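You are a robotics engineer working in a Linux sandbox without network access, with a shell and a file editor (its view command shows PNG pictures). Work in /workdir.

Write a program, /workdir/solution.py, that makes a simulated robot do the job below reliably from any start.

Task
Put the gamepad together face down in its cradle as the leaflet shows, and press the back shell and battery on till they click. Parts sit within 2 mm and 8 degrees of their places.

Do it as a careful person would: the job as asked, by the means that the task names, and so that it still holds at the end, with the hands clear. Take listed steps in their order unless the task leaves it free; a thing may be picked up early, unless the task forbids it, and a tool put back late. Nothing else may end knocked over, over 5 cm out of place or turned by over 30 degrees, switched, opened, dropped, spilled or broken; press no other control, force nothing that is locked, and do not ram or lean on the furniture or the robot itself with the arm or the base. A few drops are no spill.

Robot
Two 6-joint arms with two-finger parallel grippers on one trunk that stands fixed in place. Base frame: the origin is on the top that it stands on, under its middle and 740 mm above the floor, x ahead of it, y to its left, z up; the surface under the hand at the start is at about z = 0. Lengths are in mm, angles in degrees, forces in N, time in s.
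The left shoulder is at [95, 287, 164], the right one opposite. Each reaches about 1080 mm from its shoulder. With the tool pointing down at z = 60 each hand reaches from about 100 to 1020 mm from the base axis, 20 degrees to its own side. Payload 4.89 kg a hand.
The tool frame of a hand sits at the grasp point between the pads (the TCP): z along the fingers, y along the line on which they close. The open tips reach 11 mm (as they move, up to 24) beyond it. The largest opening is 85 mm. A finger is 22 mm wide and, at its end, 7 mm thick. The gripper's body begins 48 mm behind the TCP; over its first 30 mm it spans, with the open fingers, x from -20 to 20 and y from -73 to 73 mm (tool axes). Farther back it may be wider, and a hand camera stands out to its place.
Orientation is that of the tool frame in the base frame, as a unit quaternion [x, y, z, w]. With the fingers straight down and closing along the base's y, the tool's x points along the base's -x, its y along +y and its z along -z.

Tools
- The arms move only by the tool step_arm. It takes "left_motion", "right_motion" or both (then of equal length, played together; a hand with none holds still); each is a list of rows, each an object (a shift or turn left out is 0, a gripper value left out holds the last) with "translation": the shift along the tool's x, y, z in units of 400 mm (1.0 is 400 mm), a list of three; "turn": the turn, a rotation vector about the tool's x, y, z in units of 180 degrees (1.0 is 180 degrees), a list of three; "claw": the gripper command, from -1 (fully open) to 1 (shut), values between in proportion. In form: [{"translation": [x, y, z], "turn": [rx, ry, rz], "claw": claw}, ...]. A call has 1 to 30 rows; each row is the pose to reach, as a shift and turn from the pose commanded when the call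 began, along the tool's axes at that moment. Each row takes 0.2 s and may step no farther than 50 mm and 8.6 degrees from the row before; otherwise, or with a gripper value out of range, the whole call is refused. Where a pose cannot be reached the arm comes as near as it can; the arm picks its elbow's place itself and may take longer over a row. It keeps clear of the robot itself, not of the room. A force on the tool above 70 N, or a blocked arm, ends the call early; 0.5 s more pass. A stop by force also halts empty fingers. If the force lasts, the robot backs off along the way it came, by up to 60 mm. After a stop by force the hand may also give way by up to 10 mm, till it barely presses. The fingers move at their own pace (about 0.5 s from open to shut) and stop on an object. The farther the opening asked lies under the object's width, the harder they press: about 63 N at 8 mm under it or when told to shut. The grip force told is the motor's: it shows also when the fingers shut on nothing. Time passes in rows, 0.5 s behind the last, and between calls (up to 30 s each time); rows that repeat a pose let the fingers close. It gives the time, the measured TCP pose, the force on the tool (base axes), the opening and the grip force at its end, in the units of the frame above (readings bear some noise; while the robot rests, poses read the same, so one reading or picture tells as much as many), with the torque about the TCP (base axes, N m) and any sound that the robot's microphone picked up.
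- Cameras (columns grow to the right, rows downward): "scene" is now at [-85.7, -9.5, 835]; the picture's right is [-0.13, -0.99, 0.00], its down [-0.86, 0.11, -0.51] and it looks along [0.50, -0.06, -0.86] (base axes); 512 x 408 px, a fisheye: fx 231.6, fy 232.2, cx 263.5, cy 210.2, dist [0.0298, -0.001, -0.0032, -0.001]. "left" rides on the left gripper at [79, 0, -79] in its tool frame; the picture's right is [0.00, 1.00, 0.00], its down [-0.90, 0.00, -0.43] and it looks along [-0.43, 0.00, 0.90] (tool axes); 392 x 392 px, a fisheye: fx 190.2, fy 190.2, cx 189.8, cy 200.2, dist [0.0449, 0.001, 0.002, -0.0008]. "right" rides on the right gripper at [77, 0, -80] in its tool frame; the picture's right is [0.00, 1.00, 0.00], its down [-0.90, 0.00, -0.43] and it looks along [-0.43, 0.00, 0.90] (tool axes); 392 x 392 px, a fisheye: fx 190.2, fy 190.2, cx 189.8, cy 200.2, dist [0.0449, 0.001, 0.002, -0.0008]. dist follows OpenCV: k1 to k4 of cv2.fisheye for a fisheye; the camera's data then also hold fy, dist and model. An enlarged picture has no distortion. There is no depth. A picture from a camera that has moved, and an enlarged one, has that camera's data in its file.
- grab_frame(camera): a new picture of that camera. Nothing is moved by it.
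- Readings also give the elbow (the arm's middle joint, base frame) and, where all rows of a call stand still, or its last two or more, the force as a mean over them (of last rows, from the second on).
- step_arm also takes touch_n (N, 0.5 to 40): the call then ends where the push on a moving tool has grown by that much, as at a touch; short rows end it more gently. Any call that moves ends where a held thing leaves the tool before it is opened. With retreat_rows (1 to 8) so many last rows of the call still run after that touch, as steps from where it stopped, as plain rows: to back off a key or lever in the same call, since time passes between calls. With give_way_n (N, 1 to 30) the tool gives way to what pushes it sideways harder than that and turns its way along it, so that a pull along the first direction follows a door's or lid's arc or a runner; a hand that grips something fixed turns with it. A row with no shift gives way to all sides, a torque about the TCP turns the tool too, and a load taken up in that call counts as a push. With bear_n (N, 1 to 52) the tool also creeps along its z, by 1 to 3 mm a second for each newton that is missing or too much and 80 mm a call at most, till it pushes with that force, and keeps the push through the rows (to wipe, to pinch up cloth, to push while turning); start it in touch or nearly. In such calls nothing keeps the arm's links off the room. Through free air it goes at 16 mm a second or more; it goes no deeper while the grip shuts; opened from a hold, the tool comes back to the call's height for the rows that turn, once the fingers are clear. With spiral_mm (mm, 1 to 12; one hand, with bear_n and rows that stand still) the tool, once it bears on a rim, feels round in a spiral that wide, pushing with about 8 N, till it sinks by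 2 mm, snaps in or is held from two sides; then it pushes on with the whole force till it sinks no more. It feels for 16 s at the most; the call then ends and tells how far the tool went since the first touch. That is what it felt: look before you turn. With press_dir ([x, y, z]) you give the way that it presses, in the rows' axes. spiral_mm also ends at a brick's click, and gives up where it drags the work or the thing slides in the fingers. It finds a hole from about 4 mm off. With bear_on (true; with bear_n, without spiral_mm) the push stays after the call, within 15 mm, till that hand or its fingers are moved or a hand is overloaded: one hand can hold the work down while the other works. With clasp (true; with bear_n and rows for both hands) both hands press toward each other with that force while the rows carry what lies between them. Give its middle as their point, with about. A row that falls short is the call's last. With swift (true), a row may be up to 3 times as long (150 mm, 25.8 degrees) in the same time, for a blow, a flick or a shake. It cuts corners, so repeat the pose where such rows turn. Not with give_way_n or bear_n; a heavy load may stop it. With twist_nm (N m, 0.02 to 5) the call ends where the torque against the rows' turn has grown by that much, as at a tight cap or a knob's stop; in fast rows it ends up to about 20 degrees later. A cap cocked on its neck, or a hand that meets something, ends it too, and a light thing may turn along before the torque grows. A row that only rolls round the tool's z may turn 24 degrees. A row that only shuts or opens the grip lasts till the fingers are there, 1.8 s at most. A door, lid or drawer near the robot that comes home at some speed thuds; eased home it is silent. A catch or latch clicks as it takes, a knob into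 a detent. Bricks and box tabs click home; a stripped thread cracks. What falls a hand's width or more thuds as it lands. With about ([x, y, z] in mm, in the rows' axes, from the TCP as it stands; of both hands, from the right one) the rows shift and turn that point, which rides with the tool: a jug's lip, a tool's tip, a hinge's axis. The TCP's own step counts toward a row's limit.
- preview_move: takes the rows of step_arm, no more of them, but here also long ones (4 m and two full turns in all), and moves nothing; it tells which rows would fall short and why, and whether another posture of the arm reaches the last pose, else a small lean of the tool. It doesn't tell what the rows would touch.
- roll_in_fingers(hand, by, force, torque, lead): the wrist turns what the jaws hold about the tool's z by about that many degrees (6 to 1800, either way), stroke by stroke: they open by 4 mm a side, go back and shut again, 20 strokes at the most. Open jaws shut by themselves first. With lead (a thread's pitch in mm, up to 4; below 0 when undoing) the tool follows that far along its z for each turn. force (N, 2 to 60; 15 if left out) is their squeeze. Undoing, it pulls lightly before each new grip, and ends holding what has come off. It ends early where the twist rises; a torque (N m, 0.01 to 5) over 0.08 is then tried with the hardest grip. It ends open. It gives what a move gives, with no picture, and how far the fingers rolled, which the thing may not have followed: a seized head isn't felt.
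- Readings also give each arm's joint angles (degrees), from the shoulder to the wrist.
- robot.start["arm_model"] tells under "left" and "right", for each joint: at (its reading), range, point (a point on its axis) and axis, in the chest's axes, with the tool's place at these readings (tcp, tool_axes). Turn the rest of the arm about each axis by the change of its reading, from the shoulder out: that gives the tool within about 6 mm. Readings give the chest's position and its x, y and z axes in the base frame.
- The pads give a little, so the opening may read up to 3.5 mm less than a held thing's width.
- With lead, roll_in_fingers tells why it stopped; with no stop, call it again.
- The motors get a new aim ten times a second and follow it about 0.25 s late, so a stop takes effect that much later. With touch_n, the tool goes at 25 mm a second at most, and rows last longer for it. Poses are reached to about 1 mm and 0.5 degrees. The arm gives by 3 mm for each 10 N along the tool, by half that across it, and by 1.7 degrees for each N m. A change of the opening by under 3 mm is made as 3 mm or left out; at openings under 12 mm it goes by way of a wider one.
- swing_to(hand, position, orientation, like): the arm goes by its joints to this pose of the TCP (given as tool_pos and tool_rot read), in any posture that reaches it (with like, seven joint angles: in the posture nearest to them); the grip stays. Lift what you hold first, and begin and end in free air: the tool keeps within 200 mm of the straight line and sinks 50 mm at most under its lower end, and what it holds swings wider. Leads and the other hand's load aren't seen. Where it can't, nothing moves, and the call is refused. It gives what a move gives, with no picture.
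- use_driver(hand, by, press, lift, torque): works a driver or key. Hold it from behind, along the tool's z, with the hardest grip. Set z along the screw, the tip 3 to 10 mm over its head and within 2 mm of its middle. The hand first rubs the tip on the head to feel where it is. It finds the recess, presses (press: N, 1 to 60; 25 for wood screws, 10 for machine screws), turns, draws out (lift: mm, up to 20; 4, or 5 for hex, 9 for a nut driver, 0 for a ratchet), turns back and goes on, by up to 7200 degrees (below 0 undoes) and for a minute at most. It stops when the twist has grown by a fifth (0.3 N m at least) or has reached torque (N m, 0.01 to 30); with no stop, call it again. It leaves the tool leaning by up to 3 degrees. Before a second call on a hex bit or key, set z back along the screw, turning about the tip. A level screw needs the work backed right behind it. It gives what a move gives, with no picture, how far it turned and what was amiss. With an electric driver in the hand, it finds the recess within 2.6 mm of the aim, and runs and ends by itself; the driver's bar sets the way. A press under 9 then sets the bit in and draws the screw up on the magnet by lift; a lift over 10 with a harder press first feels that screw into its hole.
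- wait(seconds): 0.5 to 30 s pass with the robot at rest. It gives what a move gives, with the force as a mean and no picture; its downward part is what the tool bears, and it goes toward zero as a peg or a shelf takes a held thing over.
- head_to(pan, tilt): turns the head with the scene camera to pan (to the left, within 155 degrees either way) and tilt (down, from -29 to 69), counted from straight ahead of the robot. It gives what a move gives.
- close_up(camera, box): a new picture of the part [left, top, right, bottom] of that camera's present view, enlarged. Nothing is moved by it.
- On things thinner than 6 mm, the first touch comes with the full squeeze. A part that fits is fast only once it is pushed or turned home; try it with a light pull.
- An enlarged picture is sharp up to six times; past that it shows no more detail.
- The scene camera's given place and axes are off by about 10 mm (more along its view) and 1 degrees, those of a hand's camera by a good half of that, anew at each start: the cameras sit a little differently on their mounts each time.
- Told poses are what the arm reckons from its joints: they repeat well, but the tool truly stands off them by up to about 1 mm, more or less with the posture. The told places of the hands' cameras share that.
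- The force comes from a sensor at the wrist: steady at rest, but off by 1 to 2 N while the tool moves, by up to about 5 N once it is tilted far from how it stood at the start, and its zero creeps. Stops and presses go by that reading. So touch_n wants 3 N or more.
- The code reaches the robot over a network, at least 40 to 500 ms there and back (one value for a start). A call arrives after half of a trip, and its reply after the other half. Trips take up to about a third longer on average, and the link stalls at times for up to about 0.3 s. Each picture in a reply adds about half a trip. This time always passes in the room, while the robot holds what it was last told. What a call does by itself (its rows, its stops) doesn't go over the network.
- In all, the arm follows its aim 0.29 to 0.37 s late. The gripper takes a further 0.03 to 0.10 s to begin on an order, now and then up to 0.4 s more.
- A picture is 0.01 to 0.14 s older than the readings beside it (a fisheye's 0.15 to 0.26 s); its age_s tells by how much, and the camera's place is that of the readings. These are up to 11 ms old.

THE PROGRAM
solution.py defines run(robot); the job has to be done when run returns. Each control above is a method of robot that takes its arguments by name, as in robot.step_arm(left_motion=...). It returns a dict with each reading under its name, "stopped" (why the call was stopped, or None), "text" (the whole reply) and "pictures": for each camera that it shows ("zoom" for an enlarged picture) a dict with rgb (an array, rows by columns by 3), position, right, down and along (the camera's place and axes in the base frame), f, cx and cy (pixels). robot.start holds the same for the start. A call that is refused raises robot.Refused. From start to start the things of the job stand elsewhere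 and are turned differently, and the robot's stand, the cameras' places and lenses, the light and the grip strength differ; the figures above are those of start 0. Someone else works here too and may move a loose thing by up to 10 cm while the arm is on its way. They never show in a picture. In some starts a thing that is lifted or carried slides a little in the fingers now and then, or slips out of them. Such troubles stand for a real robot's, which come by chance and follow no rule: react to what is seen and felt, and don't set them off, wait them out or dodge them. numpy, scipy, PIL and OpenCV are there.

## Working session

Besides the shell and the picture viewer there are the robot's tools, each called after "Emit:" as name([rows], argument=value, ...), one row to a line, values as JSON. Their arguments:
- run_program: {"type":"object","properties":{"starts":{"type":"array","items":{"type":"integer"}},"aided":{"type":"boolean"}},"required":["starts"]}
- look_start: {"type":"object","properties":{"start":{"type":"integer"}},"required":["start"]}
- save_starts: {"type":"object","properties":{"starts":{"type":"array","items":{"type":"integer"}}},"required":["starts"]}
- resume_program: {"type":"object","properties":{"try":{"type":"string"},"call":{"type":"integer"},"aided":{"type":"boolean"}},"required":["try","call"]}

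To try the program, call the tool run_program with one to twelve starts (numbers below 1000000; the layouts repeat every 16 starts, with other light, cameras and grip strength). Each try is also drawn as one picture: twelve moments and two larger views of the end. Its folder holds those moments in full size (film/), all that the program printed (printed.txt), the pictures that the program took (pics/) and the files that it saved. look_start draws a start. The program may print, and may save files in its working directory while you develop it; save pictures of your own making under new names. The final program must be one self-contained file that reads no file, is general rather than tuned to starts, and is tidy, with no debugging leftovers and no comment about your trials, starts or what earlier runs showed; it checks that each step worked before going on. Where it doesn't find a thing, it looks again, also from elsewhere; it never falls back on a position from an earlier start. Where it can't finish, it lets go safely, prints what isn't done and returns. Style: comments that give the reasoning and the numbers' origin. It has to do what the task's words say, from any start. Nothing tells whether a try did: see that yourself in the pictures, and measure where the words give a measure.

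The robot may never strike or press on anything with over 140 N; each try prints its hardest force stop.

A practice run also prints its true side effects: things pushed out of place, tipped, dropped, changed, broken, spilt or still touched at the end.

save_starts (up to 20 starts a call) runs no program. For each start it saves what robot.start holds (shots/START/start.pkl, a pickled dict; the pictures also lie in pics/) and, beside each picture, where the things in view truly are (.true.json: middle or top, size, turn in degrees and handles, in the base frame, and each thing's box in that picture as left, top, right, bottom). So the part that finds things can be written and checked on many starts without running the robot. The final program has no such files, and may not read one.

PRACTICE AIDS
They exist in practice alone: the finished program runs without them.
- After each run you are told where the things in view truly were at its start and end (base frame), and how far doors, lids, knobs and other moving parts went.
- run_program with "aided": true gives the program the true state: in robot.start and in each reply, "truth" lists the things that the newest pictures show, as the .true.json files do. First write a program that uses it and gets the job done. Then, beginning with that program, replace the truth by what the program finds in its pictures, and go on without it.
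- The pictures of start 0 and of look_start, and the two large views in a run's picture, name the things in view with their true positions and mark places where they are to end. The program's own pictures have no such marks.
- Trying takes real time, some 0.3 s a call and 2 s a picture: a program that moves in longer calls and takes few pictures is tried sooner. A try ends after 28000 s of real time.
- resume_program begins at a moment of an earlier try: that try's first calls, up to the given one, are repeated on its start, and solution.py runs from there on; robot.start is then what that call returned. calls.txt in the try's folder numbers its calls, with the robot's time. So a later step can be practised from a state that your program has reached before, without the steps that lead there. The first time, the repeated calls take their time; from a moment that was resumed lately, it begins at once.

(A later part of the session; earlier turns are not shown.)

Emit:
save_starts(starts=[49,65,81,97,54,70,86,102,43,59,75,91,35,51,67,36,52,68,46,62])

```text
shots/49: start.pkl, pics/000_scene.true.json, pics/000_right.true.json, pics/000_left.true.json
shots/65: start.pkl, pics/000_scene.true.json, pics/000_right.true.json, pics/000_left.true.json
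shots/81: start.pkl, pics/000_scene.true.json, pics/000_right.true.json, pics/000_left.true.json
shots/97: start.pkl, pics/000_scene.true.json, pics/000_right.true.json, pics/000_left.true.json
shots/54: start.pkl, pics/000_scene.true.json, pics/000_right.true.json, pics/000_left.true.json
shots/70: start.pkl, pics/000_scene.true.json, pics/000_right.true.json, pics/000_left.true.json
shots/86: start.pkl, pics/000_scene.true.json, pics/000_right.true.json, pics/000_left.true.json
shots/102: start.pkl, pics/000_scene.true.json, pics/000_right.true.json, pics/000_left.true.json
shots/43: start.pkl, pics/000_scene.true.json, pics/000_right.true.json, pics/000_left.true.json
shots/59: start.pkl, pics/000_scene.true.json, pics/000_right.true.json, pics/000_left.true.json
shots/75: start.pkl, pics/000_scene.true.json, pics/000_right.true.json, pics/000_left.true.json
shots/91: start.pkl, pics/000_scene.true.json, pics/000_right.true.json, pics/000_left.true.json
shots/35: start.pkl, pics/000_scene.true.json, pics/000_right.true.json, pics/000_left.true.json
shots/51: start.pkl, pics/000_scene.true.json, pics/000_right.true.json, pics/000_left.true.json
shots/67: start.pkl, pics/000_scene.true.json, pics/000_right.true.json, pics/000_left.true.json
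shots/36: start.pkl, pics/000_scene.true.json, pics/000_right.true.json, pics/000_left.true.json
shots/52: start.pkl, pics/000_scene.true.json, pics/000_right.true.json, pics/000_left.true.json
shots/68: start.pkl, pics/000_scene.true.json, pics/000_right.true.json, pics/000_left.true.json
shots/46: start.pkl, pics/000_scene.true.json, pics/000_right.true.json, pics/000_left.true.json
shots/62: start.pkl, pics/000_scene.true.json, pics/000_right.true.json, pics/000_left.true.json
```

```bash
cd /workdir && ls && cat build.sh && wc -l src/*
```

```text
C6.pkl
C7.pkl
__pycache__
build.sh
cal0.py
cal2.npy
dev.py
e1.py
e2.py
ed.py
from.sh
lastpics.py
lib0.py
m1.py
mk.sh
o1.txt
o2.txt
pics
rank.pkl
runs
shots
solution.py
src
start0
stats.py
t1.py
t10.py
t11.py
t12.py
t13.py
t14.py
t15.py
t16.py
t17.py
t18.py
t19.py
t2.py
t20.py
t21.py
t22.py
t23.py
t24.py
t25.py
t3.py
t30.py
t31.py
t32.py
t33.py
t34.py
t35.py
t36.py
t37.py
t38.py
t39.py
t4.py
t40.py
t41.py
t42.py
t43.py
t44.py
t45.py
t46.py
t47.py
t48.py
t49.py
t5.py
t50.py
t51.py
t52.py
t6.py
t7.py
t8.py
t9.py
t_collect.py
t_flip.py
t_from.py
t_hand.py
t_look.py
t_pad.py
t_press.py
t_reach.py
t_run.py
t_x.py
v
vis0.py
#!/bin/bash
# build.sh [test file]: src parts + test run() -> solution.py ; without argument uses src/z_run.py
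cd /workdir; export LC_ALL=C
if [ -n "$1" ]; then cat src/[a-y]*_*.py "$@" > solution.py; else cat src/[a-z]*_*.py > solution.py; fi
python3 -m py_compile solution.py
   227 src/a_geometry.py
    27 src/aa_debug.py
   200 src/b_parts.py
   430 src/c_vision.py
   416 src/d_arm.py
   317 src/e_bench.py
   169 src/f_grasp.py
   527 src/g_work.py
    42 src/z_run.py
  2355 total
```

```bash
cd /workdir && cat src/a_geometry.py src/aa_debug.py src/b_parts.py
```

```text
import copy
import functools
import itertools
import re

import cv2
import numpy as np
from scipy.optimize import least_squares
from scipy.spatial.transform import Rotation

# ---------------------------------------------------------------------------
# Geometry. Lengths are in mm, angles in degrees, poses are 4x4 matrices.
# ---------------------------------------------------------------------------

X, Y, Z = np.eye(3)


def unit(v):
    v = np.asarray(v, float)
    return v / (np.linalg.norm(v, axis=-1, keepdims=True) + 1e-12)


def rot(axis, degrees=None):
    """Rotation about an axis, or by a rotation vector in degrees."""
    vector = np.asarray(axis, float) if degrees is None else unit(axis) * degrees
    return cv2.Rodrigues(np.radians(vector))[0]


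def rotvec(R):
    return np.degrees(Rotation.from_matrix(R).as_rotvec())


def pose(p=(0, 0, 0), R=None):
    T = np.eye(4)
    T[:3, 3] = p
    if R is not None:
        T[:3, :3] = R
    return T


def inv(T):
    return pose(-T[:3, :3].T @ T[:3, 3], T[:3, :3].T)


def apply(T, points):
    return np.asarray(points, float) @ T[:3, :3].T + T[:3, 3]


def shifted(T, by):
    return pose(T[:3, 3] + by, T[:3, :3])


def flat(x, y, z, yaw=0.0):
    return pose((x, y, z), rot(Z, yaw))


def heading(v):
    return np.degrees(np.arctan2(v[1], v[0]))


def bearing(azimuth, tilt):
    """The direction that is tilted so far from straight up, toward that azimuth."""
    return rot(Z, azimuth) @ rot(Y, tilt) @ Z


def angle_between(a, b):
    return np.degrees(np.arccos(np.clip(unit(a) @ unit(b), -1, 1)))


def distance(A, B):
    return np.linalg.norm(A[:3, 3] - B[:3, 3])


def turn_between(A, B):
    return np.linalg.norm(rotvec(A[:3, :3] @ B[:3, :3].T))


def tilt_of(T):
    return angle_between(T[:3, 2], Z)


def wrap(degrees, period=360.0):
    return (degrees + period / 2) % period - period / 2


def turn_onto(a, b):
    """The least rotation that takes direction a to direction b."""
    axis = np.cross(a, b)
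    if np.linalg.norm(axis) < 1e-9:
        axis = np.cross(a, X if abs(unit(a)[0]) < 0.9 else Y)
    return rot(axis, angle_between(a, b))


def levelled(T):
    return pose(T[:3, 3], turn_onto(T[:3, 2], Z) @ T[:3, :3])


def arc(cx, cy, r, start, end):
    a = np.radians(np.linspace(start, end, max(2, int(abs(end - start) / 10) + 1)))
    return np.stack([cx + r * np.cos(a), cy + r * np.sin(a)], 1)


def circle(cx, cy, r):
    return arc(cx, cy, r, 0, 360)[:-1]


def rectangle(x0, x1, y0, y1, r=0.0):
    if not r:
        return np.array([[x1, y1], [x0, y1], [x0, y0], [x1, y0]], float)
    return np.vstack([arc(x1 - r, y1 - r, r, 0, 90), arc(x0 + r, y1 - r, r, 90, 180),
                      arc(x0 + r, y0 + r, r, 180, 270), arc(x1 - r, y0 + r, r, 270, 360)])


def cross(cx, cy, length, width):
    a, b = length / 2, width / 2
    arm = np.array([[a, -b], [a, b], [b, b]])
    return np.vstack([arm @ rot(Z, 90 * k)[:2, :2].T for k in range(4)]) + [cx, cy]


def mirrored(half):
    """The whole outline from its half at y > 0, both running counter-clockwise."""
    return np.vstack([half, half[::-1] * [1, -1]])


class Solid:
    """A part's shape as a stack of prisms (outline, z0, z1, holes), with points along its edges.

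    Each edge point has a tangent and the normals of the two faces that meet there. From these
    and a voxel copy of the shape follows which of the points a camera sees.
    """

    def __init__(self, prisms, spacing=1.0, voxel=0.25, fillet=0.0):
        self.prisms = [(np.asarray(p[0], float), p[1], p[2], p[3] if len(p) > 3 else []) for p in prisms]
        self.corners = np.vstack([np.c_[outline, np.full(len(outline), z)]
                                  for outline, z0, z1, _ in self.prisms for z in (z0, z1)])
        self.low, self.high = self.corners.min(0), self.corners.max(0)
        self.middle = (self.low + self.high) / 2
        self.radius = np.linalg.norm(self.corners - self.middle, axis=1).max()
        self.voxel, self.fillet = voxel, fillet
        self._fill_voxels()
        edges = []
        for outline, z0, z1, holes in self.prisms:
            for contour in [outline] + [np.asarray(h, float)[::-1] for h in holes]:
                edges += self._edges_of(contour, z0, z1, spacing)
        self.group = np.concatenate([np.full(len(e[0]), k) for k, e in enumerate(edges)])
        self.points, self.tangents, self.face_a, self.face_b, self.smooth = map(np.concatenate, zip(*edges))
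        self.outside = self.points + 1.6 * voxel * unit(self.face_a + self.face_b)
        # Where two prisms meet flush or in a hollow corner, there is no edge to be seen.
        aside = 1.3 * voxel * (self.face_a - self.face_b) * ~self.smooth[:, None]
        exposed = ~(self.contains(self.outside) | self.contains(self.points + aside)
                    & aside.any(1) | self.contains(self.points - aside) & aside.any(1))
        for name in ('group', 'points', 'tangents', 'face_a', 'face_b', 'smooth', 'outside'):
            setattr(self, name, getattr(self, name)[exposed])

    def _fill_voxels(self):
        self.origin = self.low - 2 * self.voxel
        size = np.ceil((self.high - self.origin) / self.voxel).astype(int) + 3
        self.filled = np.zeros(size, bool)
        heights = self.origin[2] + self.voxel * np.arange(size[2])
        for outline, z0, z1, holes in self.prisms:
            layer = np.zeros(size[:2], np.uint8)
            for value, contour in [(1, outline)] + [(0, h) for h in holes]:
                cells = (np.asarray(contour) - self.origin[:2]) / self.voxel
                cv2.fillPoly(layer, [np.round(cells[:, ::-1] * 16).astype(np.int32)], value, shift=4)
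            self.filled[:, :, (heights >= z0) & (heights <= z1)] |= layer[:, :, None] > 0

    @staticmethod
    def _edges_of(contour, z0, z1, spacing):
        sides = np.roll(contour, -1, 0) - contour
        lengths = np.linalg.norm(sides, axis=1)
        contour, sides, lengths = (a[lengths > 1e-6] for a in (contour, sides, lengths))
        tangents = np.c_[unit(sides), np.zeros(len(sides))]
        normals = np.cross(tangents, Z)
        ends = np.cumsum(lengths)
        count = max(8, int(ends[-1] / spacing))
        along = (np.arange(count) + 0.5) * ends[-1] / count
        k = np.searchsorted(ends, along)
        xy = contour[k] + sides[k] * (1 - (ends[k] - along) / lengths[k])[:, None]
        edges = [(np.c_[xy, np.full(count, z)], tangents[k], normals[k], np.tile(up * Z, (count, 1)),
                  np.zeros(count, bool)) for z, up in ((z1, 1), (z0, -1))]
        # Upright edges: corners, and on round walls the lines that can become the outline.
        rungs = max(1, int((z1 - z0) / spacing))
        heights = z0 + (np.arange(rungs) + 0.5) * (z1 - z0) / rungs
        before = np.roll(normals, 1, 0)
        k = np.repeat(np.arange(len(contour)), rungs)
        smooth = (normals * before).sum(1) > np.cos(np.radians(35))
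        edges.append((np.c_[contour[k], np.tile(heights, len(contour))], np.tile(Z, (len(k), 1)),
                      normals[k], before[k], smooth[k]))
        return edges

    def contains(self, points):
        cells = np.round((points - self.origin) / self.voxel).astype(np.int32)
        np.clip(cells, 0, np.array(self.filled.shape) - 1, out=cells)
        return self.filled[cells[..., 0], cells[..., 1], cells[..., 2]]

    def hides(self, points, eye):
        """Whether this solid lies between each point and the eye (both in its own frame)."""
        rays = unit(eye - points)
        with np.errstate(divide='ignore', invalid='ignore'):
            a, b = (self.low - points) / rays, (self.high - points) / rays
        near = np.maximum(np.nanmax(np.minimum(a, b), axis=1), 0)
        far = np.nanmin(np.maximum(a, b), axis=1)
        through = np.nonzero(far > near)[0]
        hidden = np.zeros(len(points), bool)
        if len(through):
            steps = near[through, None] + np.linspace(0, 1, 32) * (far - near)[through, None]
            hidden[through] = self.contains(points[through, None] + steps[..., None] * rays[through, None]).any(1)
        return hidden

    def seen_from(self, eye):
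        """Indices of the edge points seen from the eye, and which of them lie on an outline."""
        rays = eye - self.points
        front_a, front_b = (rays * self.face_a).sum(1) > 0, (rays * self.face_b).sum(1) > 0
        outline = front_a != front_b
        k = np.nonzero(outline | (front_a & ~self.smooth))[0]
        k = k[~self.hides(self.outside[k], eye)]
        return k, outline[k]

    def rounded(self, k, outline, eye):
        """Where these edge points appear from the eye, given that the edges are rounded."""
        if not self.fillet:
            return self.points[k]
        corner = self.face_a[k] + self.face_b[k]
        grazed = unit(np.cross(self.tangents[k], eye - self.points[k]))
        grazed *= np.sign((grazed * corner).sum(1, keepdims=True))
        shift = np.where(outline[:, None], grazed, unit(corner)) - corner
        return self.points[k] + self.fillet * shift * ~self.smooth[k, None]


import traceback as _tb, time as _time, pickle as _pickle, hashlib as _hashlib
_T0 = _time.time()
def note(*a):
    with open('log.txt', 'a') as f: print('[%4d]' % (_time.time() - _T0), *a, file=f)
def shown(T): return '%s y%.1f t%.1f' % (np.round(T[:3, 3], 2).tolist(), heading(T[:3, 0]), tilt_of(T))
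def _names():
    g = globals()
    names = {id(v): k for k, v in g.items() if isinstance(v, (type, Solid, Kind)) and getattr(v, '__module__', None) == Solid.__module__}
    names.update({id(v.solid): k + '.solid' for k, v in g.items() if isinstance(v, Kind)})
    names.update({id(v): 'BUTTONS[%r]' % k for k, v in BUTTONS.items()})
    names.update({id(v): 'Bench.' + k for k, v in vars(Bench).items() if isinstance(v, Solid)})
    return names
class _Keeper(_pickle.Pickler):
    def persistent_id(self, o):
        if id(o) in self.names: return ('name', self.names[id(o)])
        if isinstance(o, Rig): return ('name', 'None')
        if isinstance(o, Overhead): return ('over', o.source, o.low, len(o.rgb))
        if isinstance(o, Picture): return ('pic', _hashlib.md5(o.rgb.tobytes()).hexdigest(), o.camera, o.f, o.centre, o.dist, o.tool, o.opening, o.white)
        if isinstance(o, dict) and 'rgb' in o: return ('name', 'None')
_KEPT = [0]
def keep(tag, *things):
    _KEPT[0] += 1
    with open('k%03d_%s.pkl' % (_KEPT[0], tag), 'wb') as f:
        k = _Keeper(f); k.names = _names(); k.dump(things)
    print('       kept', _KEPT[0], tag) if False else None


def tip_depth(opening):
    """How far the finger tips reach beyond the TCP: they swing on links 57 mm long."""
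    return np.sqrt(57.15 ** 2 - (opening / 2 - 5.3) ** 2) - 32.3


def finger_boxes(opening):
    """Boxes (low and high corner in tool axes) round the two pads, their backings, links and knuckles."""
    tip, half = tip_depth(opening), opening / 2
    boxes = []
    for low, high in (((-11, half, tip - 38), (11, half + 7.5, tip)),
                      ((-7.5, half + 7.5, tip - 38), (7.5, half + 14.5, tip - 6)),
                      ((-19, min(half + 2, 12), -60), (19, half + 35, tip - 36)),
                      ((-20, 0, -90), (20, 64.5 + opening / 10, -46))):
        boxes += [(np.array(low), np.array(high)),
                  (np.array([low[0], -high[1], low[2]]), np.array([high[0], -low[1], high[2]]))]
    return boxes


# The gripper's body, the box on its back and the camera's housing.
BODY_BOXES = [(np.array(low), np.array(high)) for low, high in (
    ((-42, -45, -200), (42, 45, -76)), ((-64, -24, -128), (-40, 24, -76)), ((68, -20, -118), (107, 20, -76)))]


ROUND_OF_FOUR = np.array([(12.5, 0), (-12.5, 0), (0, 12.5), (0, -12.5)])    # the coloured buttons, and a pad's domes


def shell_outline(grow=0.0):
    """Both shells' outline: x runs toward the shoulder keys, y to the left as it lies in the cradle."""
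    return mirrored(np.vstack([arc(25, 62, 14 + grow, 0, 90), arc(-3, 62, 14 + grow, 90, 110),
                               arc(-15, 52, 24 + grow, 78, 248), arc(-26.9, 20.6, 9.9 - grow, 68, 0)]))


def face_shell():
    holes = [circle(6 + dx, 48 + dy, 6) for dx, dy in ROUND_OF_FOUR]
    home = [circle(18, 0, 6), rectangle(-5.6, -0.4, 3.7, 14.3), rectangle(-5.6, -0.4, -14.3, -3.7)]
    plus = [cross(6, -48, 24.6, 8.6)]
    wall = np.vstack([[[39, 54.5]], shell_outline(), [[39, -54.5], [37, -54.5]], shell_outline(-2)[::-1], [[37, 54.5]]])
    prisms = [(shell_outline(), 0, 2.5, holes + home + plus), (wall, 2.5, 10.2), (rectangle(37, 39, -25, 25), 2.5, 10.2),
              (circle(6, 48, 21), 2.5, 5.4, holes), (rectangle(-12, 28, -19, 19), 2.5, 5.4, home),
              (circle(6, -48, 17), 2.5, 5.4, plus),
              (rectangle(35.2, 36.7, -5, 5), 2.5, 14), (rectangle(-14.7, -13.2, -5, 5), 2.5, 14)]
    for s in (1, -1):
        prisms += [(circle(-26.3, 52.8 * s, 9.2), 2.5, 8, [circle(-26.3, 52.8 * s, 8)]),
                   (circle(18, 15 * s, 3.5), 5, 15), (circle(18, 15 * s, 1.7), 15, 20),
                   (rectangle(29, 30.6, 40 * s - 10, 40 * s + 10), 2.5, 8),
                   (rectangle(7, 17, 73 * s - 0.75, 73 * s + 0.75), 2.5, 14)]
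        prisms += [(circle(6 + dx, 48 * s + dy, 1.6), 2.5, 14.5) for dx in (14.2, -14.2) for dy in (14.2, -14.2)]
    return Solid(prisms, 1.5, 0.4)


def cradle():
    pocket = shell_outline(0.5)
    pocket = pocket[(pocket[:, 1] > 28)]
    cheek = np.vstack([[[39.5, 58], [48, 58]], arc(40, 78, 8, 0, 90), arc(-40, 78, 8, 90, 180), [[-48, 28]], pocket[::-1]])
    return Solid([(rectangle(-51.8, 51.8, -89.8, 89.8), 0, 7.6), (rectangle(-48, 48, -86, 86, 8), 7.6, 13, [shell_outline(-4)]),
                  (cheek, 13, 19), ((cheek * [1, -1])[::-1], 13, 19)], 1.5, 0.5)


def back_shell():
    return Solid([(shell_outline(), 0, 14), (rectangle(-7, 31, -31, 31, 1.5), 14, 18, [rectangle(-4.5, 28.5, -28.5, 28.5)])],
                 1.5, 0.4)


def circuit_board():
    return Solid([(rectangle(-20, 20, -66, 66, 6), 0, 1.6, [circle(10, 15, 2.25), circle(10, -15, 2.25)]),
                  (rectangle(-2.5, 10.5, -45, -27), 1.6, 4), (rectangle(-13.5, -2.5, -5.5, 5.5), 1.6, 2.8),
                  (rectangle(-17.5, -12.5, 45.5, 54.5), 1.6, 5), (rectangle(-17.5, -12.5, -54.5, -45.5), 1.6, 5)], 1.0, 0.3)


def contact_pad():
    quarter = np.vstack([arc(0, 0, 21, -37, 37), arc(14.2, 14.2, 2.75, -30, -240)])
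    outline = np.vstack([quarter @ rot(Z, 90 * k)[:2, :2].T for k in range(4)])
    # Of the four domes, only the black pills on top have clear edges.
    return Solid([(outline, 0, 2.9)] + [(circle(x, y, 2.7), 4.2, 4.7) for x, y in ROUND_OF_FOUR], 0.8, 0.25)


def battery():
    return Solid([(rectangle(-16, 16, -28, 28, 2), 0, 14)], 1.0, 0.4, fillet=2.2)


def button():
    return Solid([(circle(0, 0, 4.7), 0, 0.9), (circle(0, 0, 5.8), 0.9, 8), (circle(0, 0, 7.03), 8, 13)], 0.8)


def motor():
    return Solid([(circle(0, 0, 6.4), 0, 1), (circle(0, 0, 7.53), 1, 13), (circle(0, 0, 6.02), 13, 18)], 0.8)


def cross_key():
    return Solid([(cross(0, 0, 23.5, 7.3), 0, 8), (circle(0, 0, 14.5), 8, 11.5), (circle(0, 0, 2.5), 12.6, 12.9)], 0.8)


def menu_strip():
    return Solid([(rectangle(-2, 2, 4.1, 13.9), 0, 7.9), (rectangle(-2, 2, -13.9, -4.1), 0, 7.9),
                  (rectangle(-6, 6, -15.95, 15.95), 7.9, 12)], 0.8, fillet=0.5)


def shoulder_key():
    return Solid([(rectangle(-5.75, -0.65, -17.9, 17.9), 0, 9.9), (rectangle(-0.65, 5.75, -14, 14), 0, 9.9)], 0.8, fillet=0.8)


class Pinch:
    """Two opposite faces to grip: the frame's y runs between them, and they span x and z in that frame.

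    offsets: how far beside the pads' middle they may be held.
    """

    def __init__(self, width, x, z, frame=np.eye(4), offsets=(0, -2.5, 2.5, -5, 5, -7.5, 7.5), cost=0.0):
        self.width, self.frame, self.offsets, self.cost = width, frame, offsets, cost
        self.patch = np.array([[a, 0, b] for a in np.linspace(*x, 9) for b in np.linspace(*z, 9)])


class Kind:
    """What a part looks like, how it can lie, how it can be gripped and how it goes in.

    colours: ranges of hue, saturation and value (against the table's white).
    spins: in how many turns about its z it is the same; flips: whether it is the same upside down.
    rolls: the turns about its y in which it rests.
    depths: how far the finger tips may reach past the top of the faces that they grip.
    entry: how far over its seat it first meets its hole, pins or walls.
    drop: how far over its seat it may be let go, with those already guiding it.
    squeeze: how far under its width the fingers are told to close.
    top: the point at which it is pressed; proud: how far over its seat it may rest until it has clicked.
    stand: the height of the bars or the post on which it is laid out.
    berth: how much more room the fingers keep while they hold it.
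    """

    def __init__(self, name, solid, colours, spins, rolls, pinches, depths, entry, drop, squeeze=3.0, flips=False,
                 top=None, proud=0.0, stand=0.0, berth=0.0):
        self.name, self.solid, self.colours, self.spins, self.rolls = name, solid, colours, spins, rolls
        self.pinches, self.depths, self.entry, self.drop, self.squeeze = pinches, depths, entry, drop, squeeze
        self.top, self.proud = (0, 0, solid.high[2]) if top is None else top, proud
        self.stand, self.berth, self.small = stand, berth, solid.radius < 25
        self.symmetries = [flat(0, 0, 0, 360 * k / spins) for k in range(spins)]
        if flips:
            self.symmetries.append(pose((0, 0, solid.high[2]), rot(X, 180)))

    def attitudes(self, roll, leaning=False):
        """Rotations in which it may lie with that roll: on a flat top, or leaning on something."""
        yaws = np.arange(0, 360 if roll % 180 else 360 / self.spins, 12 if self.small else 5)
        leans = [rot(bearing(azimuth, 90), 20 if self.small else 9) for azimuth in range(0, 360, 60)]
        return [lean @ rot(Z, yaw) @ rot(Y, roll) for lean in (leans if leaning else [np.eye(3)]) for yaw in yaws]

    def nearest(self, T, like):
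        """Of the poses that look the same as T, the one that is turned most like the given one."""
        if self.spins == ROUND:
            return pose(T[:3, 3], turn_onto(like[:3, 2], T[:3, 2]) @ like[:3, :3])
        return max((T @ S for S in self.symmetries), key=lambda U: np.trace(U[:3, :3].T @ like[:3, :3]))

    def upright(self, T):
        """Of the poses that look the same as T, the least tilted; a round part gets a level y."""
        if self.spins == ROUND:
            return pose(T[:3, 3], rot(Z, heading(T[:3, 2]) if tilt_of(T) > 5 else 0) @ rot(Y, tilt_of(T) * (tilt_of(T) > 5)))
        return min((T @ S for S in self.symmetries[:1] + self.symmetries[self.spins:]), key=tilt_of)


ROUND = 24
ACROSS = flat(0, 0, 0, 90)
PALE, GREEN, BRASS = (0, 360, 0, 0.2, 0.55, 9), (105, 165, 0.1, 1, 0.05, 9), (30, 62, 0.45, 1, 0.12, 9)
GREYS = [(0, 360, 0, 0.11, 0, 0.75), (180, 340, 0, 0.3, 0, 0.85)]    # bluish against the warm white, and never green
BOARD_TOP, CRADLE_FLOOR = 10.0, 8.0
BOARD = Solid([(rectangle(-130, 130, -300, 300), 0, BOARD_TOP)], 10.0, 2.0)
CRADLE = cradle()
BUTTON = button()
BUTTONS = {colour: Kind(colour + ' button', BUTTON, [ranges], ROUND, (0, 80, 180),
                        [Pinch(14, (0, 0), (8, 13)), Pinch(11.6, (0, 0), (0.9, 7.5), cost=3.0)],
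                        depths=(3, 4, 5.5, 7), entry=8.0, drop=8.0)
           for colour, ranges in (('green', (112, 136, 0.5, 1, 0.15, 9)), ('white', PALE), ('orange', (12, 35, 0.45, 1, 0.2, 9)),
                                  ('blue', (205, 240, 0.4, 1, 0.12, 9)), ('pink', (300, 355, 0.12, 0.65, 0.2, 9)))}
STRIP = Kind('menu strip', menu_strip(), GREYS, 2, (0, 62, 180),
             [Pinch(32, (-5.5, 5.5), (8.2, 11.8)), Pinch(12, (-10, 10), (8.2, 11.8), ACROSS, (0,), 2.0),
              Pinch(27.8, (-1.5, 1.5), (0.5, 7.5), cost=3.0)],
             depths=(3, 4, 6, 9), entry=7.9, drop=6.5)
CROSS = Kind('cross key', cross_key(), GREYS, 4, (0, 70, 174),
             [Pinch(29, (0, 0), (8, 11.5), flat(0, 0, 0, turn), (0, -3, 3, -6, 6), abs(turn) / 60) for turn in range(-30, 46, 15)]
             + [Pinch(23.5, (-3.5, 3.5), (0, 7.5), cost=3.0)],
             depths=(3, 4, 6), entry=8.0, drop=6.5)
MOTOR = Kind('motor', motor(), [BRASS, (0, 360, 0, 0.2, 0, 9)], ROUND, (0, 90, 180),
             [Pinch(15, (0, 0), (1, 13))], depths=(3.5, 5, 7, 9), entry=5.5, drop=3.0)
KEY = Kind('shoulder key', shoulder_key(), [(348, 12, 0.35, 1, 0.12, 9)], 1, (0, 90, 270),
           [Pinch(36, (-5.3, -1.1), (0.4, 9.6)), Pinch(11.5, (-10, 10), (0.4, 9.6), ACROSS, (0,), 1.0),
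            Pinch(10, (-5, 5), (-10, 10), pose((0, 0, 5), rot(X, 90)), (0,), 3.0),
            Pinch(28, (-0.2, 5.3), (0.4, 9.6), cost=1.0)],
           depths=(3, 4, 6), entry=7.7, drop=4.0, flips=True)
# A squeezed rubber pad jumps when a finger knocks against something, hence its berth.
PAD = Kind('contact pad', contact_pad(), [(0, 360, 0, 0.2, 0.3, 9)], 4, (0,),
           [Pinch(42, (0, 0), (0, 2.9), flat(0, 0, 0, turn), (0, -3, 3, -6, 6, -8.5, 8.5), abs(turn) / 30) for turn in range(-20, 21, 10)],
           depths=(2, 3.3, 4), entry=4.1, drop=7.2, squeeze=3.5, stand=9.0, berth=1.5)
CIRCUIT = Kind('circuit board', circuit_board(), [(255, 295, 0.35, 1, 0.15, 9)], 1, (0,),
               [Pinch(40, (-3, 3), (0, 1.6), flat(0, y, 0, 90), (0,), abs(y) / 30) for y in (0, -18, 18)],
               depths=(0.7, 3.5, 4.5), entry=5.0, drop=2.5, top=(-6, 0, 2.8), stand=10.0)
FACE = Kind('face shell', face_shell(), [PALE], 1, (0,), [Pinch(56, (-3, 3), (0, 10), flat(11, 0, 0, 90), (0,))],
            depths=(5.5, 7), entry=6.0, drop=1.0, squeeze=5.0, top=(0, 0, 5.4), stand=6.0)
BACK = Kind('back shell', back_shell(), [PALE], 1, (0,), [Pinch(56, (-3, 3), (0, 14), flat(11, 0, 0, 90), (0,))],
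            depths=(7, 10), entry=6.0, drop=4.0, squeeze=5.0, top=(12, 0, 14), proud=2.0)
BATTERY = Kind('battery', battery(), GREYS, 2, (0, 90),
               [Pinch(32, (-5, 5), (1, 13), ACROSS, (0, -7, 7)), Pinch(56, (-5, 5), (1, 13), offsets=(0,), cost=2.0)],
               depths=(5, 7), entry=4.5, drop=2.5, squeeze=5.0, proud=2.0)
```

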